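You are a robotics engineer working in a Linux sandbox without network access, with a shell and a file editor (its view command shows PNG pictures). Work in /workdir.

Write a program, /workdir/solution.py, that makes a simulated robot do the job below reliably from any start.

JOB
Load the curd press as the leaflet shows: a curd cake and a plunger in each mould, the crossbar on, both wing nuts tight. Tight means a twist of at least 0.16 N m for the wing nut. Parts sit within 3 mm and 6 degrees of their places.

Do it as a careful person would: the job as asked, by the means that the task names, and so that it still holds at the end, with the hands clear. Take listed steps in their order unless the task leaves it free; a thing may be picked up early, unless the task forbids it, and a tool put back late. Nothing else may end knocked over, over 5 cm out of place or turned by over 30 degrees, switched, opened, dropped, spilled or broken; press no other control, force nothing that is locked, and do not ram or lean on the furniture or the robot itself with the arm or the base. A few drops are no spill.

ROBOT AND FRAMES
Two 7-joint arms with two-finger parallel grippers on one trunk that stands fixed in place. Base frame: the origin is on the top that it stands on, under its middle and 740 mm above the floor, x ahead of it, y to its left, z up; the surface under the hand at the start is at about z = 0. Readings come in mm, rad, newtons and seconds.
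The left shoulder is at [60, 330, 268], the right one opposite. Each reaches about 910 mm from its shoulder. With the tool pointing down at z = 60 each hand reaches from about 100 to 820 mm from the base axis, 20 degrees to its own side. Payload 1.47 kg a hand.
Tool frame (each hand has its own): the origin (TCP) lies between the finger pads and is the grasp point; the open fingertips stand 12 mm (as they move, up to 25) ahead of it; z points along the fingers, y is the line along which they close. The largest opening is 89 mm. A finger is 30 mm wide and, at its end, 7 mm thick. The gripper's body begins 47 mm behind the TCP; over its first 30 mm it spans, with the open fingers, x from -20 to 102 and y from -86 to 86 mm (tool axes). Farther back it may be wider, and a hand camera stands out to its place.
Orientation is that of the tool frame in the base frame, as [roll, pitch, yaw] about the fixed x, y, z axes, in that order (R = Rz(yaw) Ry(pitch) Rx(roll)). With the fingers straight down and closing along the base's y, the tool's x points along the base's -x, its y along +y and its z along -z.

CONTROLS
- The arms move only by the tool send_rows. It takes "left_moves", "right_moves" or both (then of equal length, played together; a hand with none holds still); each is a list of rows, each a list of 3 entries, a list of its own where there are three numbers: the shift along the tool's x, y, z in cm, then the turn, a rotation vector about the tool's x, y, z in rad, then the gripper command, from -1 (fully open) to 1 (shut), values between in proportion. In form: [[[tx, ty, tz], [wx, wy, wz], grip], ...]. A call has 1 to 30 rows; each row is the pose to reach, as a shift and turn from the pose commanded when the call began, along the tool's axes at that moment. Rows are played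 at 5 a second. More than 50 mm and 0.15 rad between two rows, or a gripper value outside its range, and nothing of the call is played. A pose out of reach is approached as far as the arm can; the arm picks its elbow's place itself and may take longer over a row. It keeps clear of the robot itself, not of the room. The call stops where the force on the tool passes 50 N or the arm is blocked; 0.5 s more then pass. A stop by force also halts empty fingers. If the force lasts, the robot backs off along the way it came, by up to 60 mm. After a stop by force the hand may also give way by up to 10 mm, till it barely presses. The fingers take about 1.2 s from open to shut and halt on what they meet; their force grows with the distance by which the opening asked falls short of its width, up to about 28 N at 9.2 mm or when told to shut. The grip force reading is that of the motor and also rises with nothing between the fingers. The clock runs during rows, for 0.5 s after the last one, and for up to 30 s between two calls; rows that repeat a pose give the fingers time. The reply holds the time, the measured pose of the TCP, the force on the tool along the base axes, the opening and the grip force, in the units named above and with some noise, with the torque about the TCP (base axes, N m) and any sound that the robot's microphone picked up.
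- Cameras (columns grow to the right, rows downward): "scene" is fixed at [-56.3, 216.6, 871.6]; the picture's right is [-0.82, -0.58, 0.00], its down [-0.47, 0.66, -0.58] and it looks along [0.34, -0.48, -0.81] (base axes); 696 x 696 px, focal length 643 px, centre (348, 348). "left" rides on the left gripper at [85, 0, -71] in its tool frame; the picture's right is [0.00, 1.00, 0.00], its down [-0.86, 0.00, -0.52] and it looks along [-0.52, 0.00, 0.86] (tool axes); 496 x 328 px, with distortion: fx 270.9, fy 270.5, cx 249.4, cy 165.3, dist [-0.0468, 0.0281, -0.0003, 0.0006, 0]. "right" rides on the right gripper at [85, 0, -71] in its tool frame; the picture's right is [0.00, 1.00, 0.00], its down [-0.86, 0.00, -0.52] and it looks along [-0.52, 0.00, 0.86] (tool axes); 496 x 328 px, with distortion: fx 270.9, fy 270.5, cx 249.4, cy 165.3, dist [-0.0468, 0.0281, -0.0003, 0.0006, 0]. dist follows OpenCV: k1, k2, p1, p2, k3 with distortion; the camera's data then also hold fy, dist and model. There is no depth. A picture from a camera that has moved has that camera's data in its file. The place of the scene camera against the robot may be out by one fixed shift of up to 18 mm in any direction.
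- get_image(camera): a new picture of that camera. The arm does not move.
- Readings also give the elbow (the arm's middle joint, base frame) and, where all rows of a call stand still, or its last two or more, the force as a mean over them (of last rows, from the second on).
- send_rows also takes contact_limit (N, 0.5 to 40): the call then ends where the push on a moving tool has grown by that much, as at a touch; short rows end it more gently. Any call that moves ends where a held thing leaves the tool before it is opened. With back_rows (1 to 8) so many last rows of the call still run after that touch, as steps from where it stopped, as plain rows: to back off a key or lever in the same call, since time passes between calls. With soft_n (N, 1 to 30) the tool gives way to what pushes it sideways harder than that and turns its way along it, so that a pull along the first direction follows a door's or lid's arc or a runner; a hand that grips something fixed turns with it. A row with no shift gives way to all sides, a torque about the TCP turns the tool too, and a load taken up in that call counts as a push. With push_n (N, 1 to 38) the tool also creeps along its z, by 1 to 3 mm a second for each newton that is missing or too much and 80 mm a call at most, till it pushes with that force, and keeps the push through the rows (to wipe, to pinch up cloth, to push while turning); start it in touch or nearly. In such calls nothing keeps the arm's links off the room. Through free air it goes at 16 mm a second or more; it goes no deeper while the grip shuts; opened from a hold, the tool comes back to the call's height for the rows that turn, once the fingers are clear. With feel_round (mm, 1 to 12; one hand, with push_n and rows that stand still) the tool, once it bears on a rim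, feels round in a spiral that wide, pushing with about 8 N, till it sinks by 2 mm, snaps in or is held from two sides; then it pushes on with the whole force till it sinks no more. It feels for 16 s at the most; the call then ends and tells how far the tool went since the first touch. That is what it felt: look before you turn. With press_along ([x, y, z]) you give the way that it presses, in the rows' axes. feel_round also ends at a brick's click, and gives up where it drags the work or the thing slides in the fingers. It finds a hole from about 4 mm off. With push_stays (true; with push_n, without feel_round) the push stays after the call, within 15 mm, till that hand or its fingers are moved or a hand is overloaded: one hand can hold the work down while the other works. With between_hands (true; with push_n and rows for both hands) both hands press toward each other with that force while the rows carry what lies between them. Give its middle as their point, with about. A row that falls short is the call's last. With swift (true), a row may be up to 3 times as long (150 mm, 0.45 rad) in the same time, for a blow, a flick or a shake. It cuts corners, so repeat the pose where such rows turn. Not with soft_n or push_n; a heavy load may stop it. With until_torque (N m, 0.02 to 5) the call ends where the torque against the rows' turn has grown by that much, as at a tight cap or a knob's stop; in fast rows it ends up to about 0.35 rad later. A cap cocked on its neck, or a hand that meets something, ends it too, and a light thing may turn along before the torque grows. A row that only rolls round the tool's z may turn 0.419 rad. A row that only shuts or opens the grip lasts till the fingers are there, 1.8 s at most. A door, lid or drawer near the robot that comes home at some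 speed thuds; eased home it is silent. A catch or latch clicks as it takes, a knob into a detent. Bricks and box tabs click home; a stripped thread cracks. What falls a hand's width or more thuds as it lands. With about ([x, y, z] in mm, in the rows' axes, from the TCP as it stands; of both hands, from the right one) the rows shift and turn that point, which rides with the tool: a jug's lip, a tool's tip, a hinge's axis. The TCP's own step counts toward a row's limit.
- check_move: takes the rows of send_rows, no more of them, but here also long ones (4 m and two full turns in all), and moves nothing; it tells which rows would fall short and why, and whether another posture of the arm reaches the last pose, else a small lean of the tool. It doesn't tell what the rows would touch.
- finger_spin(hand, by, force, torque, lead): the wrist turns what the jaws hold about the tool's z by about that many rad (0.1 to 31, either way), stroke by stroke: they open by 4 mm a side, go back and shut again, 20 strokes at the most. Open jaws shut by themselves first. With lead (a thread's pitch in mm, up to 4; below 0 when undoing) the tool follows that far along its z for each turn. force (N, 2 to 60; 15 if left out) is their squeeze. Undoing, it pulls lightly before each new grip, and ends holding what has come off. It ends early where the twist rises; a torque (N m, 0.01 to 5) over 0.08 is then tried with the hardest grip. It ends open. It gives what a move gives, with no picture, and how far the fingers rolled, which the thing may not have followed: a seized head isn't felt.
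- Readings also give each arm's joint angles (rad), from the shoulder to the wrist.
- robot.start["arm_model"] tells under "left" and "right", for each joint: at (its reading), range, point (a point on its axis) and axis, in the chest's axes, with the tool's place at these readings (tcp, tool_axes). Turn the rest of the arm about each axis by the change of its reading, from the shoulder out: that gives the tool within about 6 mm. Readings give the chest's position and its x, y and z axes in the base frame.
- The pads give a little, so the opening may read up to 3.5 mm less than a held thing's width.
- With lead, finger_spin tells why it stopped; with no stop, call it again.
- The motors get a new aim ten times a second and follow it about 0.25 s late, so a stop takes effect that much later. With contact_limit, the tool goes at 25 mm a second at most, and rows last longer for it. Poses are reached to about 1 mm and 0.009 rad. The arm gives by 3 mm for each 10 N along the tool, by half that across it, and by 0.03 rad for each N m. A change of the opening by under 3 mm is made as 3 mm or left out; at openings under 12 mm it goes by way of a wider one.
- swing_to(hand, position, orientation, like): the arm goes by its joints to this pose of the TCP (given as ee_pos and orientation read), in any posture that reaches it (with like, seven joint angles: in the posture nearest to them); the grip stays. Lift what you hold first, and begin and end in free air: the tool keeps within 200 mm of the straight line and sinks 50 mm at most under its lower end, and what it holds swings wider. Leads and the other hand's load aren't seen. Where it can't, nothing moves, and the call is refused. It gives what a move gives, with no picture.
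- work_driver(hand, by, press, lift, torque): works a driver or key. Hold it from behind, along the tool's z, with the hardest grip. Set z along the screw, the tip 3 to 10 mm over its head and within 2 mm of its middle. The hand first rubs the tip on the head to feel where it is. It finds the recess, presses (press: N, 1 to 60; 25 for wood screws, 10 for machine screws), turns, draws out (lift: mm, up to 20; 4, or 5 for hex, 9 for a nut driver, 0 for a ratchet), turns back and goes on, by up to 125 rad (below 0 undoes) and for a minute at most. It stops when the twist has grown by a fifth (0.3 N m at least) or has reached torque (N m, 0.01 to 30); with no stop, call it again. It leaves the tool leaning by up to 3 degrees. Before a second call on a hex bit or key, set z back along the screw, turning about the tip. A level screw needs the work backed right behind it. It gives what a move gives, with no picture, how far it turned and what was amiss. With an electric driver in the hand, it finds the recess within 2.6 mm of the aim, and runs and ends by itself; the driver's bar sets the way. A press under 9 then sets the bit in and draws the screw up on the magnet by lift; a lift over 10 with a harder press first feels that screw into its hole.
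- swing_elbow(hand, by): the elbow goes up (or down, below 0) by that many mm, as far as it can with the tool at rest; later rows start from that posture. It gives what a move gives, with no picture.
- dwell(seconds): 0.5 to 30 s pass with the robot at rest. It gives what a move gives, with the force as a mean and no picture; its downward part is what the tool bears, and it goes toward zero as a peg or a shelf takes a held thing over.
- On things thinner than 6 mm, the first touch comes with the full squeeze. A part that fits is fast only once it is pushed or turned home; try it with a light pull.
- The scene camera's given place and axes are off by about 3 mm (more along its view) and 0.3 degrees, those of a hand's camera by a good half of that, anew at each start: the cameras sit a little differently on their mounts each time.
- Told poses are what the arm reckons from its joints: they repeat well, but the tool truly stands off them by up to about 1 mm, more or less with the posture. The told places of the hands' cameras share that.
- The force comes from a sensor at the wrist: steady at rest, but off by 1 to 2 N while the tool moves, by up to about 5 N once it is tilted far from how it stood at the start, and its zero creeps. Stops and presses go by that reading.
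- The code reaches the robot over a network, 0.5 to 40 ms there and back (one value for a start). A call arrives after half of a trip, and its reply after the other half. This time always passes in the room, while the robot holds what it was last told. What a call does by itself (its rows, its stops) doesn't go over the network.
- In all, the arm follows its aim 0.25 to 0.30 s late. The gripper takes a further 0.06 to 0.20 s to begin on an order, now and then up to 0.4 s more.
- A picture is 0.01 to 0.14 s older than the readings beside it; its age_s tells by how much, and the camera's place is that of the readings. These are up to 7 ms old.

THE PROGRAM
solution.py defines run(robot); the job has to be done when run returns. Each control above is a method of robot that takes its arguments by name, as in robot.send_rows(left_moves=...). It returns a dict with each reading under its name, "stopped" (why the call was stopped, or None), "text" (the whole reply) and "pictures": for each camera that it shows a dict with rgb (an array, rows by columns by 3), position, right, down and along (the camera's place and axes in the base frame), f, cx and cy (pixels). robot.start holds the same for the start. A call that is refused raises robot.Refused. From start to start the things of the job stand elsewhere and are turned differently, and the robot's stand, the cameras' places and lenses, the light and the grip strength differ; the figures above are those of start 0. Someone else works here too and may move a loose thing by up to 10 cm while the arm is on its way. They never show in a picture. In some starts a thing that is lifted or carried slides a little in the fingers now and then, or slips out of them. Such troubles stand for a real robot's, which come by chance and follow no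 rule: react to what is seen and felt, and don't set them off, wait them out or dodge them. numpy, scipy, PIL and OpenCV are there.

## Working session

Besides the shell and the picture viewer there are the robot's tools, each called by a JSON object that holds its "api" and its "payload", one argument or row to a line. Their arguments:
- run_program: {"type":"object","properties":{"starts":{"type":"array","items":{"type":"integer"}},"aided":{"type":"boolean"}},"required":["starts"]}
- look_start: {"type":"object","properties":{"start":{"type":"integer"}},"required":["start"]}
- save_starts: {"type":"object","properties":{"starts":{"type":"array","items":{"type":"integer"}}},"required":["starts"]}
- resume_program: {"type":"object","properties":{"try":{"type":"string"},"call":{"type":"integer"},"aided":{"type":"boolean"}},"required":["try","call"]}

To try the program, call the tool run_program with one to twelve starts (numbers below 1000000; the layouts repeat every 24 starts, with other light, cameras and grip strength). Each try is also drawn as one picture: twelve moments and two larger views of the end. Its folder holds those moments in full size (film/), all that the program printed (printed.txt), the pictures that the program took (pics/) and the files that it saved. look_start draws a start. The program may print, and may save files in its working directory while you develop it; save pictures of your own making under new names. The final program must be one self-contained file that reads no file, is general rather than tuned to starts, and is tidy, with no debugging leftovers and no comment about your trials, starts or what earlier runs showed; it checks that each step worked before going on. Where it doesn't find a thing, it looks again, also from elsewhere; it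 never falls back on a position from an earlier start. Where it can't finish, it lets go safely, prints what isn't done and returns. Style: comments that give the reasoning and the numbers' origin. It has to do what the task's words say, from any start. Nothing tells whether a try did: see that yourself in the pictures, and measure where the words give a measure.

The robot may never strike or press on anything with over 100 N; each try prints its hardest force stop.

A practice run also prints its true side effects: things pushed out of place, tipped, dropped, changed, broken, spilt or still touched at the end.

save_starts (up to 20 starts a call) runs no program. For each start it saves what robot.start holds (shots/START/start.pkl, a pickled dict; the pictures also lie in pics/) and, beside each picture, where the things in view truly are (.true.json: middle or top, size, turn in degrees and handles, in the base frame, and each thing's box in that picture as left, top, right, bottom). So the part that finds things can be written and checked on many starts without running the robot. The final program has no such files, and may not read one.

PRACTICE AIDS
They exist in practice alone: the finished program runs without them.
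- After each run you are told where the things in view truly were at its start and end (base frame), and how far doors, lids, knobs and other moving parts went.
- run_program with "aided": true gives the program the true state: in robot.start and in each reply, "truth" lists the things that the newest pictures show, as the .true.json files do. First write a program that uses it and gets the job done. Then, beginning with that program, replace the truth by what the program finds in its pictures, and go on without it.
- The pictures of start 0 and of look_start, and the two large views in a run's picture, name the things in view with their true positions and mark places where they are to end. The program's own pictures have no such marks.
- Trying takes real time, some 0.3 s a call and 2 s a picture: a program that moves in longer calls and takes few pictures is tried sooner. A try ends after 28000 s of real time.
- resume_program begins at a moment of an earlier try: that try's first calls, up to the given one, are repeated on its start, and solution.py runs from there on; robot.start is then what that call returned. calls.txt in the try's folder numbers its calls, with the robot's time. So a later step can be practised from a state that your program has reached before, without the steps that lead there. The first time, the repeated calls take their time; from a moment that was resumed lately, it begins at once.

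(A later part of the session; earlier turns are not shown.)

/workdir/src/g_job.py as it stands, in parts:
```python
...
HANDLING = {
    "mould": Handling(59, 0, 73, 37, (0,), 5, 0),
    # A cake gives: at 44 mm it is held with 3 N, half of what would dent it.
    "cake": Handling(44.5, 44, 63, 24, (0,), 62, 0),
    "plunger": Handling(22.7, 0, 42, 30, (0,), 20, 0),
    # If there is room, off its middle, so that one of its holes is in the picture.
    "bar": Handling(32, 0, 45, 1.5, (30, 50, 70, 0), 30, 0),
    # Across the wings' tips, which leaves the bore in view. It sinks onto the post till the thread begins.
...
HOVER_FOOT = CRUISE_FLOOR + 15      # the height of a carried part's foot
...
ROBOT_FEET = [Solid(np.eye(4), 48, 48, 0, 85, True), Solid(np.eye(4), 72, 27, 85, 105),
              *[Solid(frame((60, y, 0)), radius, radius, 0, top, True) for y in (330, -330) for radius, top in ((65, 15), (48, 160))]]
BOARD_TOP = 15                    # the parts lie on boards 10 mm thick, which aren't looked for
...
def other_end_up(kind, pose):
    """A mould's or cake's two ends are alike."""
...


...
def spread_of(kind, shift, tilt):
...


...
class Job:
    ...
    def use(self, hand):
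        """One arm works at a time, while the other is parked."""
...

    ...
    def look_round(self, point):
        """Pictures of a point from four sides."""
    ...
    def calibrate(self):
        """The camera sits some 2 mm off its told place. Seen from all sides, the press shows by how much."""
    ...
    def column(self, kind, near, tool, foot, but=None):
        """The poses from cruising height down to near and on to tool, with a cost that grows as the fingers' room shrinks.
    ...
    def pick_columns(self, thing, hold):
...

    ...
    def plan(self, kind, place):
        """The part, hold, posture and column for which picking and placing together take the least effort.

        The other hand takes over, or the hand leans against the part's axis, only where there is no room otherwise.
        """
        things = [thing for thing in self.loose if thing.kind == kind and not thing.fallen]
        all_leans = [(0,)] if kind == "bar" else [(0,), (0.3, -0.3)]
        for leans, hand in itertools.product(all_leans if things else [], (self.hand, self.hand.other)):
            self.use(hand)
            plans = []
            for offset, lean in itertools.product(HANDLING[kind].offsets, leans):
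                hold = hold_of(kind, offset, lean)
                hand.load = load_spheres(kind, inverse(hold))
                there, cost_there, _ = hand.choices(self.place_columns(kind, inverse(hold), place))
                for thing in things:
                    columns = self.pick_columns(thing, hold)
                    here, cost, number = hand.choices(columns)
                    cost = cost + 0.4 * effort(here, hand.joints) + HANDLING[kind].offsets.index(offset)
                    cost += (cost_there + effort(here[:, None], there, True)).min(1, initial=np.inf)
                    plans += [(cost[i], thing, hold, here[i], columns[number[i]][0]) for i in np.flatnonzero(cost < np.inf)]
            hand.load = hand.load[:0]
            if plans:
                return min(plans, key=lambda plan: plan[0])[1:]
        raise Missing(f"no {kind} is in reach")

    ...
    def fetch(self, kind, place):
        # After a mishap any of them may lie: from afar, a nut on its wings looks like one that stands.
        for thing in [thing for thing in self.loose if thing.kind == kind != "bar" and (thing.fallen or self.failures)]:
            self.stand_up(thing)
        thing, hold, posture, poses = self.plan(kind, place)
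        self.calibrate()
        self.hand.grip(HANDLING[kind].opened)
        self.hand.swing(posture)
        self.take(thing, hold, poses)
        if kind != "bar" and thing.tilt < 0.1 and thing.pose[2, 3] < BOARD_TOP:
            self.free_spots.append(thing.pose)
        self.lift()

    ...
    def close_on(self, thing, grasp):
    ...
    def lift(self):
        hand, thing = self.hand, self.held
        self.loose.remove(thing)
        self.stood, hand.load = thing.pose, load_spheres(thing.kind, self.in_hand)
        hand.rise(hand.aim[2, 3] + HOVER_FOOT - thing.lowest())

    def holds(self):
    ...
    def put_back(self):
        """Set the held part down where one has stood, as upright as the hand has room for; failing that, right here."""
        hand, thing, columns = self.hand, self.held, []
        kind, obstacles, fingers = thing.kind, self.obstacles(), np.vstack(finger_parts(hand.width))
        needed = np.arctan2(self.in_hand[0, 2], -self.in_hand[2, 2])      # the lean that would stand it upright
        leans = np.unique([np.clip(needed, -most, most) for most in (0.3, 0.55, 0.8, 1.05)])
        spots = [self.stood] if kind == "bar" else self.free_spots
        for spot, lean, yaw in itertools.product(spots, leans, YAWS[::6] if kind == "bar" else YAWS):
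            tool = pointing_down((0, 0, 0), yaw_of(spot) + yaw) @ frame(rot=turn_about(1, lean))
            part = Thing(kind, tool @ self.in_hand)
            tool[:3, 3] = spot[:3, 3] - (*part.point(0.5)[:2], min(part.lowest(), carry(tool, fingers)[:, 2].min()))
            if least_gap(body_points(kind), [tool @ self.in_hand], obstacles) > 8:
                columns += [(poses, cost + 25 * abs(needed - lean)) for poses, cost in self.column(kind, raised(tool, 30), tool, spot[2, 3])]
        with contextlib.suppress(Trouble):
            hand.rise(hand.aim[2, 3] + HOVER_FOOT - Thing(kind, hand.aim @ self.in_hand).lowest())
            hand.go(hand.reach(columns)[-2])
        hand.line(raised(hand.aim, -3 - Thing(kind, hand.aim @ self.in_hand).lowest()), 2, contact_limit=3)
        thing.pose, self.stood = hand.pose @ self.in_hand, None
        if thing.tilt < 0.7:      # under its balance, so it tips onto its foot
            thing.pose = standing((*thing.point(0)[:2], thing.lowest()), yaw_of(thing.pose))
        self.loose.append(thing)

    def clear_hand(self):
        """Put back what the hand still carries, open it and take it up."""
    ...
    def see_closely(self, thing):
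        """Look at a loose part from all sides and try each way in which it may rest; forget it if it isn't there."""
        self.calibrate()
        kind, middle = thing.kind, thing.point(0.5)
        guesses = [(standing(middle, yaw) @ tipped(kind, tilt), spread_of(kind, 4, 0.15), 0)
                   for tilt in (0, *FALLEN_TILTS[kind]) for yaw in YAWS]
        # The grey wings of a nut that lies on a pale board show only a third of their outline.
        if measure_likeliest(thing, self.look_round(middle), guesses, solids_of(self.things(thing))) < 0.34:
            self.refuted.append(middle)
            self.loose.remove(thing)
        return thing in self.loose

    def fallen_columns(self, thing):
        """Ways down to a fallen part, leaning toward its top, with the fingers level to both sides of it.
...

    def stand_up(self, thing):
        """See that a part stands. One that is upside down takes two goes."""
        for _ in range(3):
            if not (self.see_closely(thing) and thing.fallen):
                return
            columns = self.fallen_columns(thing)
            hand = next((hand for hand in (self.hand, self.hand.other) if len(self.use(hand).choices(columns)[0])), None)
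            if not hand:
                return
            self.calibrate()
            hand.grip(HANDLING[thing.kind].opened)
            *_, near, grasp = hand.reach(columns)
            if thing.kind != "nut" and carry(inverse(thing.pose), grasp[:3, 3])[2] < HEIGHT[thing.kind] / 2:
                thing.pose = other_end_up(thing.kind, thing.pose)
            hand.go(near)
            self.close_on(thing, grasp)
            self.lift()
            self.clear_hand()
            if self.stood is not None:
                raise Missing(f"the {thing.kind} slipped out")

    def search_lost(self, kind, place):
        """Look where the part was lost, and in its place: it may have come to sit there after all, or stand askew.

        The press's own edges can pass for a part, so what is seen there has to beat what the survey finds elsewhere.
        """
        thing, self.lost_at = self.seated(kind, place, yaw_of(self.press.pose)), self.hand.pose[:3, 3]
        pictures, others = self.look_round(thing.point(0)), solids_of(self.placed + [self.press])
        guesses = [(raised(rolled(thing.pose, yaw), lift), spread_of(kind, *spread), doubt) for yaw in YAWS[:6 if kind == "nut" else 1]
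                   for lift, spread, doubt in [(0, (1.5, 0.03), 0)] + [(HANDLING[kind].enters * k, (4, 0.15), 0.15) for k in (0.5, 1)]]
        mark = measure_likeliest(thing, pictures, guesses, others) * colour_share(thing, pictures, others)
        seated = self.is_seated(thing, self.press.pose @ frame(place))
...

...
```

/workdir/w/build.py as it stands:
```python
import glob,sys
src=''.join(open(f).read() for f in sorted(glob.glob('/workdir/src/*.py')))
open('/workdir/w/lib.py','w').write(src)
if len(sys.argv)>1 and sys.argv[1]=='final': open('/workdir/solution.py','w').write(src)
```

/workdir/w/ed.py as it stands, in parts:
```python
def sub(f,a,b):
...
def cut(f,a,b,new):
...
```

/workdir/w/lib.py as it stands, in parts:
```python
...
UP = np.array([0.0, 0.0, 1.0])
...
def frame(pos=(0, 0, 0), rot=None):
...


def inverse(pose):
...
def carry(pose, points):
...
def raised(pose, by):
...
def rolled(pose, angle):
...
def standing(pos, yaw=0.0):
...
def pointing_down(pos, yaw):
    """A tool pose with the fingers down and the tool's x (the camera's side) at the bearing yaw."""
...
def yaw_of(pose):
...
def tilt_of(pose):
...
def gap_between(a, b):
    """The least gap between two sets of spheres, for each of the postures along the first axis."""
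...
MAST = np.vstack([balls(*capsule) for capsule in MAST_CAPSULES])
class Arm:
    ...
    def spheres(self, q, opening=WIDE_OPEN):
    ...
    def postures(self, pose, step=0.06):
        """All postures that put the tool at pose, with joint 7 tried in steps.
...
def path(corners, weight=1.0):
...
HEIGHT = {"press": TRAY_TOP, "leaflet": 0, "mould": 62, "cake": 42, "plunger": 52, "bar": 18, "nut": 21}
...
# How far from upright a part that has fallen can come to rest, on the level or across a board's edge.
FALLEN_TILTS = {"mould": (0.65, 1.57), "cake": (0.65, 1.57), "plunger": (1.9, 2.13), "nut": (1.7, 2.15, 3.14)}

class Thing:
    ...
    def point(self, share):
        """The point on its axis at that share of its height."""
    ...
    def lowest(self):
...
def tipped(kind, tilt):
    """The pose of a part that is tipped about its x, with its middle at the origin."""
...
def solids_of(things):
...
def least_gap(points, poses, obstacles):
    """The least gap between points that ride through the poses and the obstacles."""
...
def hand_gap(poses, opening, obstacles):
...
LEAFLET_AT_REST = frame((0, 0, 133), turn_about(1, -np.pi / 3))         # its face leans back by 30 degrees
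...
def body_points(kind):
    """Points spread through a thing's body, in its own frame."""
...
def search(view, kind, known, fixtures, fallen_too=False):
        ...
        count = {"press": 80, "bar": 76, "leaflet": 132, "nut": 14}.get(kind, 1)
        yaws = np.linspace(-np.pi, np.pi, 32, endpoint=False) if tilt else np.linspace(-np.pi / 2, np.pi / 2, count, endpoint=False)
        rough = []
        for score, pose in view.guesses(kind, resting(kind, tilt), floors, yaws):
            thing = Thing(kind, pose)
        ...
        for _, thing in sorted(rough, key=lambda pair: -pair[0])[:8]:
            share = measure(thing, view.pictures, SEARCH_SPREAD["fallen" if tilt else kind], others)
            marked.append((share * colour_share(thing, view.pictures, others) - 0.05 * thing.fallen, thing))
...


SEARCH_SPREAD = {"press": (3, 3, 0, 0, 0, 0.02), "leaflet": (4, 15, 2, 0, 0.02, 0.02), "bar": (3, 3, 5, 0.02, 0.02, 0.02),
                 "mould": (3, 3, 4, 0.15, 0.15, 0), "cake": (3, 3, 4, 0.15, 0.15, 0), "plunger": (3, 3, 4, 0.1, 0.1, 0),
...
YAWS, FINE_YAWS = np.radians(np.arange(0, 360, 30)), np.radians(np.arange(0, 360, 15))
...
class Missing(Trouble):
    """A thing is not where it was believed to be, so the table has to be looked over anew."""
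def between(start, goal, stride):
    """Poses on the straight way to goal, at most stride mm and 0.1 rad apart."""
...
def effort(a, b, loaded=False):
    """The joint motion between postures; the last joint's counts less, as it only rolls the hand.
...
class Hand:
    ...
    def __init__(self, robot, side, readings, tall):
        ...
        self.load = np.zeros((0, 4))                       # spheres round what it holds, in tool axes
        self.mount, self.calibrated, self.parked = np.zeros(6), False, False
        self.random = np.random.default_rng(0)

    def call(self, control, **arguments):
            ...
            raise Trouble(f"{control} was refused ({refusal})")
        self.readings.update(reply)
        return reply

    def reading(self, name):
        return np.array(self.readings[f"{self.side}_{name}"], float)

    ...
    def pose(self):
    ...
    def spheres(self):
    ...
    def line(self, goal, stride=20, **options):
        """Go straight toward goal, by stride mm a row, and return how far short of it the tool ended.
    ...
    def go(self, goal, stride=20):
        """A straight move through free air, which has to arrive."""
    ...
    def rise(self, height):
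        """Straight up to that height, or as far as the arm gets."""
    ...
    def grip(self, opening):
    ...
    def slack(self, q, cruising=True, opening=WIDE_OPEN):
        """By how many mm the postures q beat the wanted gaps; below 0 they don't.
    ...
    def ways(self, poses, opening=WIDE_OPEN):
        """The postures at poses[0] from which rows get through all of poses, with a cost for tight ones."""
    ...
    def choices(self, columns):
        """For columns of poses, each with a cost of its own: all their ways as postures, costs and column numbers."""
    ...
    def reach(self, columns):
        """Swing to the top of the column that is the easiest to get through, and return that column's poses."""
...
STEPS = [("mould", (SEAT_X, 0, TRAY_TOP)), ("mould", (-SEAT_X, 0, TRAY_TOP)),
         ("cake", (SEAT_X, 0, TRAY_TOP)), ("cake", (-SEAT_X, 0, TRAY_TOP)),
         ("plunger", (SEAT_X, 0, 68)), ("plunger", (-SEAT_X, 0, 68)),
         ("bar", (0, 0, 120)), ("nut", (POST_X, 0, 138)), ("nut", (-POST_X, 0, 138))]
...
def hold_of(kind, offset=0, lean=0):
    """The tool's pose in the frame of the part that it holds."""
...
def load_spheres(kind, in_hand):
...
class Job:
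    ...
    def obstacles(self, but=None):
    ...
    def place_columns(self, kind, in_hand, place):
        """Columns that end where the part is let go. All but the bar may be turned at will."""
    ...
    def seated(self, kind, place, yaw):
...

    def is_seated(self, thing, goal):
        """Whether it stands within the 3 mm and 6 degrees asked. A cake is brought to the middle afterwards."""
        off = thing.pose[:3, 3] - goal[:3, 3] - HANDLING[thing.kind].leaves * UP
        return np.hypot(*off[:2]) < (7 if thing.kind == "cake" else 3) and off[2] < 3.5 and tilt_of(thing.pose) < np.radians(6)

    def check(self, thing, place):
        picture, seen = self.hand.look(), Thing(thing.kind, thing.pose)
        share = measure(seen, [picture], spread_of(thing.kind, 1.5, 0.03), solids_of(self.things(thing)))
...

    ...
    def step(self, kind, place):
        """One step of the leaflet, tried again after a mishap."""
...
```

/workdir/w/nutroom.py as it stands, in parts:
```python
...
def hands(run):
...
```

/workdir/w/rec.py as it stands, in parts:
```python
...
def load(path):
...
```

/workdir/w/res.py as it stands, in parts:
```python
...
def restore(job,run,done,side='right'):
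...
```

View /workdir/runs/046_start107/film.png

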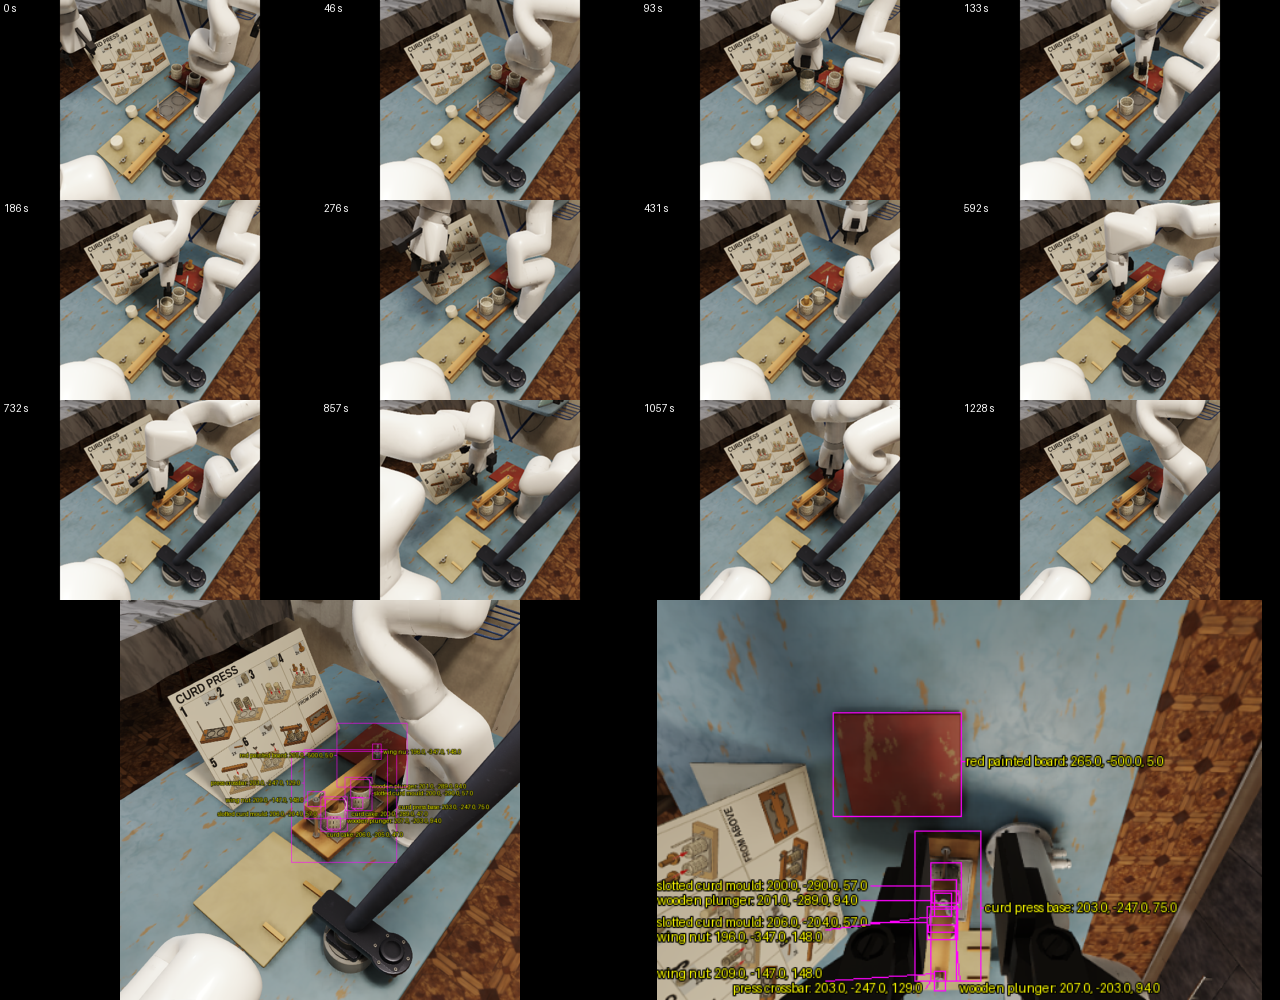

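```bash
cd /workdir/w; cat > bar18.py <<'E'
from nutroom import *
import sys
job=hands('045_start18'); job.press=Thing('press',standing((240,-206,0),np.radians(1))); job.placed=[job.seated(k,p,0) for k,p in STEPS[:6]]
bar=Thing('bar',standing((62,-21,0),-np.pi/2)); job.loose=[bar]
job.leaflet=[Thing('leaflet',standing((520,-222,0),np.radians(-4))@LEAFLET_AT_REST)]; job.tall[:]=solids_of(job.leaflet)
R,Lh=job.hand,job.hand.other
for h in (R,Lh):
  o=h.other; place=o.arm.shoulder+(110,np.copysign(310,o.arm.shoulder[1]),150); q,c,_=o.choices([([pointing_down(place,y)],0) for y in YAWS[::3]]); o.readings[o.side+'_joint angles']=q[c.argmin()]
  job.hand=h
  for off in (50,70,90,105):
    hold=hold_of('bar',off)
    for yaw in (0,np.pi):
      g=rolled(bar.pose,yaw)@hold; back=frame((0,0,-36.5))
      top=raised(g,185)
      gap=hand_gap(between(top,g,8),45,job.obstacles(bar))
      h.load=h.load[:0]
      q=h.arm.postures(g,0.12); sp=h.arm.spheres(q,45); L=h.arm.link
      s=h.slack(q,False,45) if len(q) else np.zeros(1)
      poses=[top]+between(top,g,80)
      w,_=h.ways(poses,45)
      h.load=load_spheres('bar',inverse(hold)); w2,_=h.ways(poses,45)
      print(h.side,off,round(yaw),g[:3,3].round(),'x',g[:3,0],'gap',round(gap,1),'nq',len(q),'slack',s.max().round(1),'mast',gap_between(sp[:,L>=3],MAST).max().round(1) if len(q) else None,'ways',len(w),len(w2))
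E
python3 bar18.py; grep -n -i "bar" ../runs/045_start18/dev.txt | sed -n 1,30p | cut -c1-220
```

```text
right 50 0 [62. 29. 26.] x [ 0. -1.  0.] gap -25.9 nq 61 slack -44.8 mast -24.8 ways 0 0
right 50 3 [ 62. -71.  26.] x [0. 1. 0.] gap -8.9 nq 76 slack -6.3 mast 13.7 ways 0 0
right 70 0 [62. 49. 26.] x [ 0. -1.  0.] gap -11.8 nq 64 slack -27.1 mast -7.1 ways 0 0
right 70 3 [ 62. -91.  26.] x [0. 1. 0.] gap -10.0 nq 78 slack -4.0 mast 16.0 ways 0 0
right 90 0 [62. 69. 26.] x [ 0. -1.  0.] gap -8.9 nq 60 slack -8.2 mast 11.8 ways 0 0
right 90 3 [  62. -111.   26.] x [0. 1. 0.] gap -10.0 nq 79 slack -1.2 mast 18.8 ways 0 0
right 105 0 [62. 84. 26.] x [ 0. -1.  0.] gap -10.0 nq 56 slack -4.8 mast 15.2 ways 0 0
right 105 3 [  62. -126.   26.] x [0. 1. 0.] gap -4.2 nq 64 slack 4.6 mast 24.6 ways 4 4
left 50 0 [62. 29. 26.] x [ 0. -1.  0.] gap -25.9 nq 72 slack -44.8 mast -24.8 ways 0 0
left 50 3 [ 62. -71.  26.] x [0. 1. 0.] gap -8.9 nq 56 slack -6.3 mast 13.7 ways 0 0
left 70 0 [62. 49. 26.] x [ 0. -1.  0.] gap -11.8 nq 76 slack -27.1 mast -7.1 ways 0 0
left 70 3 [ 62. -91.  26.] x [0. 1. 0.] gap -10.0 nq 56 slack -4.0 mast 16.0 ways 0 0
left 90 0 [62. 69. 26.] x [ 0. -1.  0.] gap -8.9 nq 76 slack -8.2 mast 11.8 ways 0 0
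left 90 3 [  62. -111.   26.] x [0. 1. 0.] gap -10.0 nq 52 slack -1.2 mast 18.8 ways 0 0
left 105 0 [62. 84. 26.] x [ 0. -1.  0.] gap -10.0 nq 76 slack -4.8 mast 15.2 ways 0 0
left 105 3 [  62. -126.   26.] x [0. 1. 0.] gap -4.2 nq 52 slack 4.6 mast 24.6 ways 0 0
1:[29 33s r43] survey [('press', [241.0, -207.0, 0.0], 0), ('leaflet', [495.0, -263.0, 136.0], 61), ('bar', [149.0, 14.0, 16.0], 3), ('mould', [220.0, -455.0, 9.0], 0), ('mould', [330.0, -424.0, 8.0], 0), ('plunger', [23
15:[112 144s r185] survey [('press', [239.0, -204.0, 0.0], 0), ('leaflet', [495.0, -263.0, 136.0], 61), ('bar', [148.0, 17.0, 18.0], 1), ('mould', [217.0, -452.0, 10.0], 0), ('mould', [305.0, -448.0, 39.0], 91), ('plunge
137:[428 616s r665] survey [('press', [239.0, -204.0, 0.0], 0), ('leaflet', [495.0, -263.0, 136.0], 61), ('bar', [147.0, 16.0, 18.0], 0), ('plunger', [242.0, -538.0, 10.0], 0), ('plunger', [320.0, -542.0, 11.0], 1), ('nu
183:[523 768s r811] plan ('bar', (0, 0, 120)) right [147.1  16.4  17.6] hold [-70.    0.   26.2] yaw 90 [ 2.7  0.7 -1.9  2.2 -2.4 -1.3  2. ]
184:[528 775s r816] standing bar n1 sh0.94 [147.4 15.5 16.7] d[0. 0. -0.] t0.0 y-90.7 | err[-0.6 0.5 -1.3] t0 y-91.0
185:[531 778s r818] standing bar n1 sh0.91 [148.  15.9 17.7] d[0.1 -0.  0. ] t0.0 y-90.7 | err[-0.  0.9 -0.3] t0 y-91.0
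187:[536 787s r826] EVENT fetch bar send_rows [] stopped in row 7 (right hand): the held thing left the tool; the commanded pose  [147.1 -54.5 192. ] 0.0
189:[539 788s r828] put TROUBLE the bar slipped out
191:[556 806s r844] search_lost bar n4 sh0.18 [238. -204.4 123.5] d[-1.2 -0.3 3.5] t1.2 y0.4 | err[175. -183.2 123.5] t0 y-90.0
193:[587 846s r894] survey [('press', [239.0, -204.0, 0.0], 0), ('leaflet', [495.0, -263.0, 136.0], 61), ('bar', [61.0, -19.0, 0.0], 1), ('nut', [196.0, 22.0, 10.0], 0), ('nut', [263.0, 86.0, 10.0], 1), ('mould', [282.0,
195:[591 872s r912] plan TROUBLE no bar is in reach
196:[591 872s r912] fetch TROUBLE no bar is in reach
199:[627 919s r961] survey [('press', [239.0, -204.0, 0.0], 0), ('leaflet', [495.0, -263.0, 136.0], 61), ('bar', [62.0, -21.0, -0.0], 0), ('nut', [197.0, 20.0, 10.0], 0), ('nut', [264.0, 85.0, 9.0], 1), ('mould', [282.0,
200:[628 936s r972] plan TROUBLE no bar is in reach
201:[628 936s r972] fetch TROUBLE no bar is in reach
204:[663 979s r1016] survey [('press', [239.0, -204.0, 0.0], 0), ('leaflet', [495.0, -263.0, 136.0], 61), ('bar', [62.0, -21.0, -0.0], 0), ('nut', [197.0, 20.0, 9.0], 0), ('nut', [264.0, 84.0, 9.0], 1), ('mould', [282.0,
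205:[664 996s r1027] plan TROUBLE no bar is in reach
206:[664 996s r1027] fetch TROUBLE no bar is in reach
209:[699 1040s r1073] survey [('press', [239.0, -204.0, 0.0], 0), ('leaflet', [495.0, -263.0, 136.0], 61), ('bar', [62.0, -21.0, 0.0], 0), ('nut', [197.0, 20.0, 10.0], 0), ('nut', [264.0, 84.0, 9.0], 1), ('mould', [282.0
210:[700 1056s r1084] plan TROUBLE no bar is in reach
211:[700 1056s r1084] fetch TROUBLE no bar is in reach
215:[737 1101s r1132] survey [('press', [239.0, -204.0, 0.0], 0), ('leaflet', [495.0, -263.0, 136.0], 61), ('bar', [62.0, -20.0, -0.0], 0), ('nut', [197.0, 20.0, 9.0], 0), ('nut', [264.0, 85.0, 9.0], 1), ('mould', [282.0
216:[738 1117s r1143] plan TROUBLE no bar is in reach
217:[738 1117s r1143] fetch TROUBLE no bar is in reach
220:[773 1162s r1193] survey [('press', [239.0, -204.0, 0.0], 0), ('leaflet', [495.0, -263.0, 136.0], 61), ('bar', [62.0, -21.0, 0.0], 0), ('nut', [197.0, 20.0, 9.0], 0), ('nut', [264.0, 84.0, 9.0], 1), ('mould', [282.0,
221:[774 1178s r1205] plan TROUBLE no bar is in reach
222:[774 1178s r1205] fetch TROUBLE no bar is in reach
225:[809 1223s r1252] survey [('press', [239.0, -204.0, 0.0], 0), ('leaflet', [495.0, -263.0, 136.0], 61), ('bar', [62.0, -21.0, 0.0], 0), ('nut', [197.0, 20.0, 10.0], 0), ('nut', [264.0, 85.0, 9.0], 1), ('mould', [282.0
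226:[810 1238s r1263] plan TROUBLE no bar is in reach
227:[810 1238s r1263] fetch TROUBLE no bar is in reach
```

```bash
cd /workdir/w; cat > bar18.py <<'E'
from nutroom import *
import sys
job=hands('045_start18'); job.press=Thing('press',standing((240,-206,0),np.radians(1))); job.placed=[job.seated(k,p,0) for k,p in STEPS[:6]]
bar=Thing('bar',standing((62,-21,0),-np.pi/2)); job.loose=[bar]
job.leaflet=[Thing('leaflet',standing((520,-222,0),np.radians(-4))@LEAFLET_AT_REST)]; job.tall[:]=solids_of(job.leaflet)
R,Lh=job.hand,job.hand.other
for h in (R,Lh):
  o=h.other; place=o.arm.shoulder+(110,np.copysign(310,o.arm.shoulder[1]),150); q,c,_=o.choices([([pointing_down(place,y)],0) for y in YAWS[::3]]); o.readings[o.side+'_joint angles']=q[c.argmin()]
  job.hand=h
  for off,lean in itertools.product((70,90,-50,-70,-90),(0,.3,-.3,.55,-.55)):
    hold=hold_of('bar',off,lean)
    for yaw in (0,np.pi):
      g=rolled(bar.pose,yaw)@hold; back=frame((0,0,-36.5))
      top=raised(g@back,150)
      poses=[top]+between(top,g@back,80)+[g]
      gap=hand_gap(between(top,g@back,8)+between(g@back,g,8),45,job.obstacles(bar))
      h.load=h.load[:0]
      w,_=h.ways(poses,45)
      h.load=load_spheres('bar',inverse(hold)); w2,_=h.ways(poses,45); w3,_=h.ways(poses)
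      if len(w):
        there,ct,nt=h.choices(job.place_columns('bar',inverse(hold),(0,0,120)))
        print(h.side,off,lean,round(yaw),g[:3,3].round(),'gap',round(gap,1),'ways',len(w),len(w2),len(w3),'there',len(there),'pairs',np.isfinite(effort(w[:,None],there,True)).sum())
E
python3 bar18.py
```

```text
right 70 0.3 3 [ 62. -96.  26.] gap 9.4 ways 17 17 17 there 62 pairs 714
right 90 0.3 3 [  62. -116.   26.] gap 18.0 ways 17 17 17 there 47 pairs 442
right -50 -0.3 0 [ 62. -76.  26.] gap 15.5 ways 13 13 0 there 63 pairs 481
right -70 0 0 [ 62. -91.  26.] gap 7.1 ways 18 18 18 there 71 pairs 432
right -70 -0.3 0 [ 62. -96.  26.] gap 33.3 ways 12 12 12 there 61 pairs 420
right -90 0 0 [  62. -111.   26.] gap 27.0 ways 13 13 13 there 68 pairs 312
```

```bash
cd /workdir; python3 w/pic.py 045_start18 565,568,572,584 1.3 2>&1 | tail -2; ls runs/045_start18/film | head -20
```

```text
00_0s.png
01_45s.png
02_92s.png
03_129s.png
04_212s.png
05_300s.png
06_455s.png
07_643s.png
08_793s.png
09_936s.png
10_1178s.png
11_1358s.png
```

```bash
cd /workdir; cp -r src src_046; cat w/ed.py; cat > /tmp/e.py <<'E'
from ed import *
sub('c','''FALLEN_TILTS = {"mould": (0.65, 1.57), "cake": (0.65, 1.57), "plunger": (1.9, 2.13), "nut": (1.7, 2.15, 3.14)}''',
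 '''FALLEN_TILTS = {"mould": (0.65, 1.57), "cake": (0.65, 1.57), "plunger": (1.9, 2.13), "bar": (1.57,), "nut": (1.7, 2.15, 3.14)}''')
sub('e','''        yaws = np.linspace(-np.pi, np.pi, 32, endpoint=False) if tilt else np.linspace(-np.pi / 2, np.pi / 2, count, endpoint=False)
        rough = []
''','''        half, count = (np.pi, 32) if tilt and kind != "bar" else (np.pi / 2, count)
        yaws, rough = np.linspace(-half, half, count, endpoint=False), []
''')
sub('e','''SEARCH_SPREAD["fallen" if tilt else kind]''','''SEARCH_SPREAD["fallen" if tilt and kind != "bar" else kind]''')
sub('e','''"bar": (3, 3, 5, 0.02, 0.02, 0.02)''','''"bar": (3, 3, 5, 0.02, 0.02, 0.02)''')
sub('f','''        self.mount, self.calibrated, self.parked = np.zeros(6), False, False
''','''        self.slipped_at = None                             # where the robot last felt its load go
        self.mount, self.calibrated, self.parked = np.zeros(6), False, False
''')
sub('f','''        self.readings.update(reply)
        return reply
''','''        self.readings.update(reply)
        if "left the tool" in (reply.get("stopped") or ""):
            self.slipped_at = self.pose[:3, 3]
        return reply
''')
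sub('g','(30, 50, 70, 0), 30, 0)','(30, 50, 70, 0, -70, -90), 30, 0)')
sub('g','''        all_leans = [(0,)] if kind == "bar" else [(0,), (0.3, -0.3)]
        for leans, hand in itertools.product(all_leans if things else [], (self.hand, self.hand.other)):''',
'''        for leans, hand in itertools.product([(0,), (0.3, -0.3)] if things else [], (self.hand, self.hand.other)):''')
sub('g','''thing.kind == kind != "bar" and (thing.fallen''','''thing.kind == kind and (thing.fallen''')
sub('g','''        self.stood, hand.load = thing.pose, load_spheres(thing.kind, self.in_hand)
        hand.rise(hand.aim[2, 3] + HOVER_FOOT - thing.lowest())
''','''        self.stood, hand.load, hand.slipped_at = thing.pose, load_spheres(thing.kind, self.in_hand), None
        top = hand.aim[2, 3] + HOVER_FOOT - thing.lowest()
        for out in range(0, 70, 10):      # what has fallen under the mast's plate is drawn out from there first
            way_up = [frame((out, 0, height)) @ thing.pose for height in range(20, 120, 10)]
            if least_gap(body_points(thing.kind), way_up, ROBOT_FEET) > 8:
                break
        if out:
            hand.rise(hand.aim[2, 3] + BOARD_TOP + 10)
            hand.line(frame((out, 0, 0)) @ hand.aim, 6, contact_limit=5)
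        hand.rise(top)
''')
sub('g','''            if least_gap(body_points(kind), [tool @ self.in_hand], obstacles) > 8:
                columns += [(poses, cost + 25 * abs(needed - lean)) for poses, cost in self.column(kind, raised(tool, 30), tool, spot[2, 3])]
''','''            if least_gap(body_points(kind), [tool @ self.in_hand], obstacles) > 8:
                extra = 25 * abs(needed - lean)
                columns += [(poses, cost + extra) for poses, cost in self.column(kind, raised(tool, 30), tool, spot[2, 3])]
''')
sub('g','''            hand.go(hand.reach(columns)[-2])
        hand.line(''','''            hand.go(hand.reach(columns)[-2])
        if not self.holds():
            return
        hand.line(''')
sub('g','''        guesses = [(standing(middle, yaw) @ tipped(kind, tilt), spread_of(kind, 4, 0.15), 0)
                   for tilt in (0, *FALLEN_TILTS[kind]) for yaw in YAWS]
''','''        guesses = [(standing(middle, yaw) @ tipped(kind, tilt), spread_of(kind, 4, 0.15), 0)
                   for tilt in (0, *FALLEN_TILTS[kind]) for yaw in ([yaw_of(thing.pose)] if kind == "bar" else YAWS)]
''')
cut('g','    def stand_up(self, thing):','    def search_lost(','''    def astride_columns(self, bar):
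        """Ways down to a bar that stands on its narrow side, with the fingertips astride its upper 8 mm."""
        crest = Thing("bar", standing(bar.point(0.5) + 6.5 * UP, yaw_of(bar.pose)))
        holds = [hold_of("bar", offset, lean) for offset in (0, 70, -70, -90) for lean in (0, 0.3, -0.3)]
        return [column for hold in holds for column in self.pick_columns(crest, hold)]

    def push_over(self, bar, astride):
        """Tip the bar onto its face, toward the side with more room. It is past its balance after a push of 12 mm."""
        hand, level = self.hand, standing(bar.point(0.5) + (bar.lowest() - bar.point(0.5)[2]) * UP, yaw_of(bar.pose))
        way = max(level[:3, 1], -level[:3, 1],
                  key=lambda way: least_gap(body_points("bar"), [frame(25 * way) @ level], self.obstacles(bar)))
        if hand.line(astride, 3, contact_limit=5) < 4:
            hand.line(frame((22 + (hand.width - HEIGHT["bar"]) / 2) * way) @ hand.aim, 3, contact_limit=8)
            bar.pose = frame(25 * way) @ level

    def stand_up(self, thing):
        """See that a part stands. One that is upside down takes two goes."""
        kind = thing.kind
        for _ in range(3):
            if not (self.see_closely(thing) and thing.fallen):
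                return
            columns = self.astride_columns(thing) if kind == "bar" else self.fallen_columns(thing)
            hand = next((hand for hand in (self.hand, self.hand.other) if len(self.use(hand).choices(columns)[0])), None)
            if not hand:
                return
            self.calibrate()
            hand.grip(HANDLING[kind].opened)
            *_, near, grasp = hand.reach(columns)
            hand.go(near)
            if kind == "bar":
                self.push_over(thing, grasp)
            else:
                if kind != "nut" and carry(inverse(thing.pose), grasp[:3, 3])[2] < HEIGHT[kind] / 2:
                    thing.pose = other_end_up(kind, thing.pose)
                self.close_on(thing, grasp)
                self.lift()
            self.clear_hand()
            if self.stood is not None:
                raise Missing(f"the {kind} slipped out")

''')
sub('g','''        thing, self.lost_at = self.seated(kind, place, yaw_of(self.press.pose)), self.hand.pose[:3, 3]
        pictures, others = self.look_round(thing.point(0)), solids_of(self.placed + [self.press])
        guesses = [(raised(rolled(thing.pose, yaw), lift), spread_of(kind, *spread), doubt) for yaw in YAWS[:6 if kind == "nut" else 1]
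                   for lift, spread, doubt in [(0, (1.5, 0.03), 0)] + [(HANDLING[kind].enters * k, (4, 0.15), 0.15) for k in (0.5, 1)]]
''','''        hand, thing = self.hand, self.seated(kind, place, yaw_of(self.press.pose))
        self.lost_at = hand.pose[:3, 3] if hand.slipped_at is None else hand.slipped_at
        pictures, others = self.look_round(thing.point(0)), solids_of(self.placed + [self.press])
        rests = [(0, (1.5, 0.03), 0)] + [(HANDLING[kind].enters * share, (4, 0.15), 0.15) for share in (0.5, 1)]
        guesses = [(raised(rolled(thing.pose, yaw), lift), spread_of(kind, *spread), doubt)
                   for yaw in YAWS[:6 if kind == "nut" else 1] for lift, spread, doubt in rests]
''')
E
cd w; PYTHONPATH=. python3 /tmp/e.py; cd ..; python3 w/build.py; sed -n 225,232p <(grep -n "" src/g_job.py) >/dev/null; grep -n "def stand_up" -A3 src/g_job.py; grep -n -B6 -A6 "does not sit" runs/045_start40/dev.txt | cut -c1-200; sed -n 187,192p runs/045_start18/dev.txt | cut -c1-200; cat w/stub.py
```

```text
def sub(f,a,b):
    f={'a':'a_head','b':'b_arm','c':'c_things','d':'d_sight','e':'e_search','f':'f_motion','g':'g_job'}[f]; f=f'/workdir/src/{f}.py'
    s=open(f).read(); assert s.count(a)==1,(f,a,s.count(a)); open(f,'w').write(s.replace(a,b))
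def cut(f,a,b,new):
    f={'a':'a_head','b':'b_arm','c':'c_things','d':'d_sight','e':'e_search','f':'f_motion','g':'g_job'}[f]; f=f'/workdir/src/{f}.py'
    s=open(f).read(); assert s.count(a)==1,(a,s.count(a)); i=s.index(a); j=s.index(b,i+1); open(f,'w').write(s[:i]+new+s[j:])
682:    def stand_up(self, thing):
683-        """See that a part stands. One that is upside down takes two goes."""
684-        kind = thing.kind
685-        for _ in range(3):
151-[325 433s r460] place press n1 sh0.85 [161.3 -163.   0.2] d[-0.  0.1 0.2] t0.0 y2.4 | err[0.3 1. 0.2] t0 y3.0
152-[325 433s r460] place press n1 sh0.85 [162. -162.9  0.4] d[0.7 0. 0.2] t0.2 y2.4 | err[1. 1.1 0.4] t0 y3.0
153-[327 438s r467] line {'contact_limit': 3} short 2.6 [ 161.5 -163.7  146.1] goal [ 161.7 -163.9  143.5] F [ 0.5  0.2 -0.8] stopped in row 19 (right hand): the force on the tool changed by as mu
154-[332 443s r471] check bar n1 sh0.76 [160.2 -162.5 119.7] d[-1.1 0.6 -0.3] t0.1 y-177.5 | err[0.2 1.5 -0.3] t0 y-178.0
155-[332 443s r471] place press n1 sh0.67 [163. -163.  -0.4] d[1.7 0.1 -0.4] t0.0 y2.5 | err[2.  1. -0.4] t0 y3.0
156-[332 443s r471] place press n1 sh0.68 [163.2 -163.  -0.5] d[0.2 -0. -0.2] t0.1 y2.5 | err[2.2 1. -0.5] t0 y3.0
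157:[332 443s r471] put TROUBLE the bar does not sit in its place
158-[335 446s r473] clear_hand ok None
159-[352 466s r488] search_lost bar n4 sh0.82 [160.8 -162.8 119.2] d[-0.5 0.3 -0.8] t0.2 y2.5 | err[0.8 1.2 -0.8] t0 y-178.0
160-[382 496s r513] find_press press n12 sh0.60 [161.5 -163.   0. ] d[0.2 0.1 0. ] t0.0 y2.5 | err[0.5 1. 0. ] t0 y3.0
161-[382 496s r535] survey [('press', [161.0, -163.0, 0.0], 0), ('leaflet', [444.0, -220.0, 141.0], 60), ('bar', [161.0, -163.0, 119.0], 0), ('nut', [124.0, 311.0, 30.0], 117), ('nut', [144.0, 52.0, 1
162-[382 496s r535] search_lost ok None
163-[382 496s r535] see_closely ok False
[536 787s r826] EVENT fetch bar send_rows [] stopped in row 7 (right hand): the held thing left the tool; the commanded pose  [147.1 -54.5 192. ] 0.0
[537 787s r827] fetch ok None
[539 788s r828] put TROUBLE the bar slipped out
[542 792s r830] clear_hand ok None
[556 806s r844] search_lost bar n4 sh0.18 [238. -204.4 123.5] d[-1.2 -0.3 3.5] t1.2 y0.4 | err[175. -183.2 123.5] t0 y-90.0
[587 846s r876] find_press press n12 sh0.75 [238.6 -204.4  0. ] d[-0.6 -0.3 0. ] t0.0 y0.5 | err[-1.4 1.6 0. ] t0 y1.0
import sys; sys.path.insert(0,'/workdir/w')
from devrun import go
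def run(robot): go(robot)
```

```bash
cd /workdir; cat > /tmp/e.py <<'E'
from ed import *
cut('g','    def is_seated(self','    def check(self','''    def is_seated(self, thing, goal):
        """Whether it stands within the 3 mm and 6 degrees asked. Only a mould can be down yet a little aside:
        a wall or a post holds the others closer to their places than one picture tells."""
        off = thing.pose[:3, 3] - goal[:3, 3] - HANDLING[thing.kind].leaves * UP
        return np.hypot(*off[:2]) < (3 if thing.kind == "mould" else 7) and off[2] < 3.5 and tilt_of(thing.pose) < np.radians(6)

''')
E
cd w; PYTHONPATH=. python3 /tmp/e.py; cd ..; python3 w/build.py
cat > solution.py <<'E'
import sys; sys.path.insert(0,'/workdir/w')
from devrun import *
from res import restore
def main(job):
    restore(job,'045_start18',6); job.done=6
    job.leaflet=[Thing('leaflet',standing((495,-263,0),np.radians(-4))@LEAFLET_AT_REST)]
    job.stood=standing((147,16,18),-np.pi/2); job.hand.rise(260); job.hand.slipped_at=np.array([147,-54,192.])
    job.failures=1; job.search_lost(*STEPS[6]); job.stood=None
    print(job.step(*STEPS[6]))
def run(robot): go(robot,main)
E
grep -n "mount" runs/045_start18/dev.txt | cut -c1-250; grep -n -i "leaflet" runs/045_start18/printed.txt | head -2 | cut -c1-100
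```

```text
3:[48 71s r80] calibrate press n4 sh0.82 [239.2 -204.1  0. ] d[-2.3 2.8 0. ] t0.0 y0.6 | err[-0.8 1.9 0. ] t0 y1.0 mount [1.7 2. -1.1 -1.1 -0.2 -1.1]
4:[48 71s r80] calibrate press n4 sh0.82 [239.2 -204.1  0. ] d[0. 0. 0.] t0.0 y0.6 | err[-0.8 1.9 0. ] t0 y1.0 mount [1.8 2.1 -1.1 -0.9 -0.3 -1.4]
```

{"api": "resume_program", "payload": {
  "try": "045_start18",
  "call": 542,
  "aided": true
}}

```text
start 18: the program ran to its end; ended at 1305 s after 367 calls; force stops 0; side effects: curd board is still touched; picture: runs/047_start18/film.png
truly, at the start (base frame, mm): curd press base middle [240.0, -206.0, 75.0], turned 1.0 degrees; slotted curd mould middle [218.0, -454.0, 41.0], turned 5.0 degrees; curd cake middle [316.0, -101.0, 31.0], turned 85.0 degrees; wooden plunger middle [237.0, -535.0, 36.0], turned -70.0 degrees; slotted curd mould middle [327.0, -422.0, 41.0], turned 18.0 degrees; curd cake middle [283.0, 17.0, 31.0], turned 179.0 degrees; wooden plunger middle [320.0, -543.0, 36.0], turned 5.0 degrees; press crossbar middle [148.0, 15.0, 27.0], turned -91.0 degrees; wing nut middle [264.0, 84.0, 21.0], turned -156.0 degrees; wing nut middle [198.0, 20.0, 21.0], turned -63.0 degrees; curd press leaflet middle [514.0, -265.0, 133.0], turned -97.0 degrees; cream dairy board middle [224.0, 14.0, 9.0], turned 179.0 degrees; red painted board middle [269.0, -500.0, 5.0], turned 5.0 degrees
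truly, at the end (base frame, mm): 
bar: the right arm has no room there
bar: no bar is in reach
bar: the fingers met something beside the bar
bar: the fingers met something beside the bar
bar: the fingers met something beside the bar
bar: the fingers met something beside the bar
bar: the fingers met something beside the bar
bar: the fingers met something beside the bar
bar: the fingers met something beside the bar
bar: the fingers met something beside the bar
False
clock 1305.2 real 507
```

```bash
cd /workdir; grep -v "see_closely\|find_press" runs/047_start18/dev.txt | cut -c1-260 | head -40
```

```text
[16 809s r14] search_lost bar n4 sh0.18 [238. -204.8 123.4] d[-1.2 -0.7 3.4] t1.5 y0.4 | err[175.1 -183.5 123.4] t0 y-90.0
[47 846s r63] survey [('press', [239.0, -204.0, 0.0], 0), ('leaflet', [495.0, -263.0, 133.0], 60), ('bar', [61.0, -19.0, -0.0], 1), ('nut', [196.0, 22.0, 10.0], 0), ('nut', [263.0, 86.0, 10.0], 1), ('mould', [282.0, -204.0, 26.0], 0), ('mould', [196.0, -205.0,
[47 846s r63] search_lost ok None
[47 846s r64] plan ('bar', (0, 0, 120)) right [ 61.  -18.7  -0.1] hold [90.   0.  26.2] yaw -90 [ 2.3 -1.1 -0.6  2.8 -0.5  1.5 -2.6]
[54 876s r84] standing bar n1 sh0.66 [61.2 -19.1  0.7] d[-0. 0. 0.] t0.0 y-89.9 | err[-1.8 1.9 0.7] t0 y-90.0
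[57 879s r87] standing bar n1 sh0.87 [61.5 -19.  0.5] d[0.1 0. -0. ] t0.0 y-89.8 | err[-1.5 2.  0.5] t0 y-90.0
[59 883s r91] line {'contact_limit': 5} short 0.0 [  62.3 -108.9   26.7] goal [  61.9 -109.    26.8] F [ 0.5 -1.  -0.5] 
[63 888s r98] line {'contact_limit': 5} short 37.6 [  64.2 -108.3   51.7] goal [ 101.9 -109.    51.8] F [ 2.8  0.1 -2.1] stopped in row 2 (right hand): the force on the tool changed by as muc
[65 891s r104] fetch ok None
[67 892s r106] held bar n1 sh0.59 [63.9 -49.9 126.9] d[ 1.3 -30.1 -57.3] t43.0 y-90.5 | err[-0.1 -16.7 -22.5] t23 y-90.0 w31.9 inhand[-60.2 -1.3 83.6]
[67 892s r106] put TROUBLE the right arm has no room there
[73 917s r140] line {'contact_limit': 3} short 0.0 [  63.2 -109.3  161.4] goal [  64.3 -109.   161.8] F [ 0.5 -0.6 -1.2] 
[73 917s r140] put_back ok None
[76 921s r144] clear_hand ok None
[93 941s r162] closely bar n4 sh0.24 [81.3 -45.2 79.5] d[17.1 -1.9 4.3] t100.7 y-91.3
[93 941s r162] stand_up ok None
[93 941s r162] plan TROUBLE no bar is in reach
[93 941s r162] fetch TROUBLE no bar is in reach
[94 942s r162] clear_hand ok None
[123 973s r204] survey [('press', [239.0, -204.0, 0.0], 0), ('leaflet', [495.0, -263.0, 133.0], 60), ('bar', [97.0, -40.0, -0.0], 2), ('nut', [196.0, 22.0, 9.0], 0), ('nut', [263.0, 86.0, 10.0], 1), ('mould', [282.0, -204.0, 26.0], 0), ('mould', [196.0, -205.0
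[139 1009s r230] closely bar n4 sh0.88 [97.9 -40.5 -0.6] d[0.3 -0. -0.4] t0.4 y-91.0
[139 1009s r230] stand_up ok None
[139 1009s r231] plan ('bar', (0, 0, 120)) right [ 97.9 -40.5  -0.6] hold [-50.    0.   26.2] yaw 89 [ 2.9  1.  -2.1  2.4 -2.4 -1.4  1.9]
[147 1019s r239] standing bar n1 sh0.97 [98.3 -39.9  1.3] d[0. 0. 0.] t0.0 y-91.0
[150 1023s r242] standing bar n1 sh0.95 [98.8 -40.2  0.4] d[0. 0. 0.] t0.0 y89.0
[152 1027s r246] line {'contact_limit': 5} short 7.2 [ 97.8 -89.8  33.9] goal [ 97.9 -90.2  26.7] F [-0.2 -0.8  0.5] stopped in row 13 (right hand): the force on the tool changed by as mu
[152 1027s r246] fetch TROUBLE the fingers met something beside the bar
[155 1032s r251] clear_hand ok None
[170 1048s r265] closely bar n4 sh0.89 [97.6 -40.8  0.1] d[-1.1 -0.5 -0.3] t1.7 y89.0
[170 1048s r265] stand_up ok None
[170 1048s r266] plan ('bar', (0, 0, 120)) right [ 97.6 -40.8   0.1] hold [-70.    0.   26.2] yaw 89 [ 0.2 -0.6  0.8  2.4 -2.7 -1.2  2.3]
[178 1060s r275] standing bar n1 sh0.97 [98.4 -40.6  0.8] d[0. 0. 0.] t0.0 y88.9
[181 1063s r278] standing bar n1 sh0.92 [98.9 -40.7  0.4] d[0. 0. 0.] t0.0 y88.8
[183 1067s r282] line {'contact_limit': 5} short 7.0 [  97.9 -110.6   33.6] goal [  97.4 -110.6   26.6] F [-0.5 -0.7  1.1] stopped in row 13 (right hand): the force on the tool changed by as mu
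[183 1067s r282] fetch TROUBLE the fingers met something beside the bar
[186 1072s r287] clear_hand ok None
[201 1088s r301] closely bar n4 sh0.88 [97.7 -40.9 -0.1] d[-1.1 -0.3 -0.5] t1.2 y88.9
[201 1088s r301] stand_up ok None
[201 1088s r302] plan ('bar', (0, 0, 120)) right [ 97.7 -40.9  -0.1] hold [-70.    0.   26.2] yaw 89 [ 0.2 -0.6  0.8  2.4 -2.7 -1.2  2.3]
[208 1100s r311] standing bar n1 sh0.96 [98.4 -40.4  0.9] d[-0. 0. -0.] t0.0 y88.9
```

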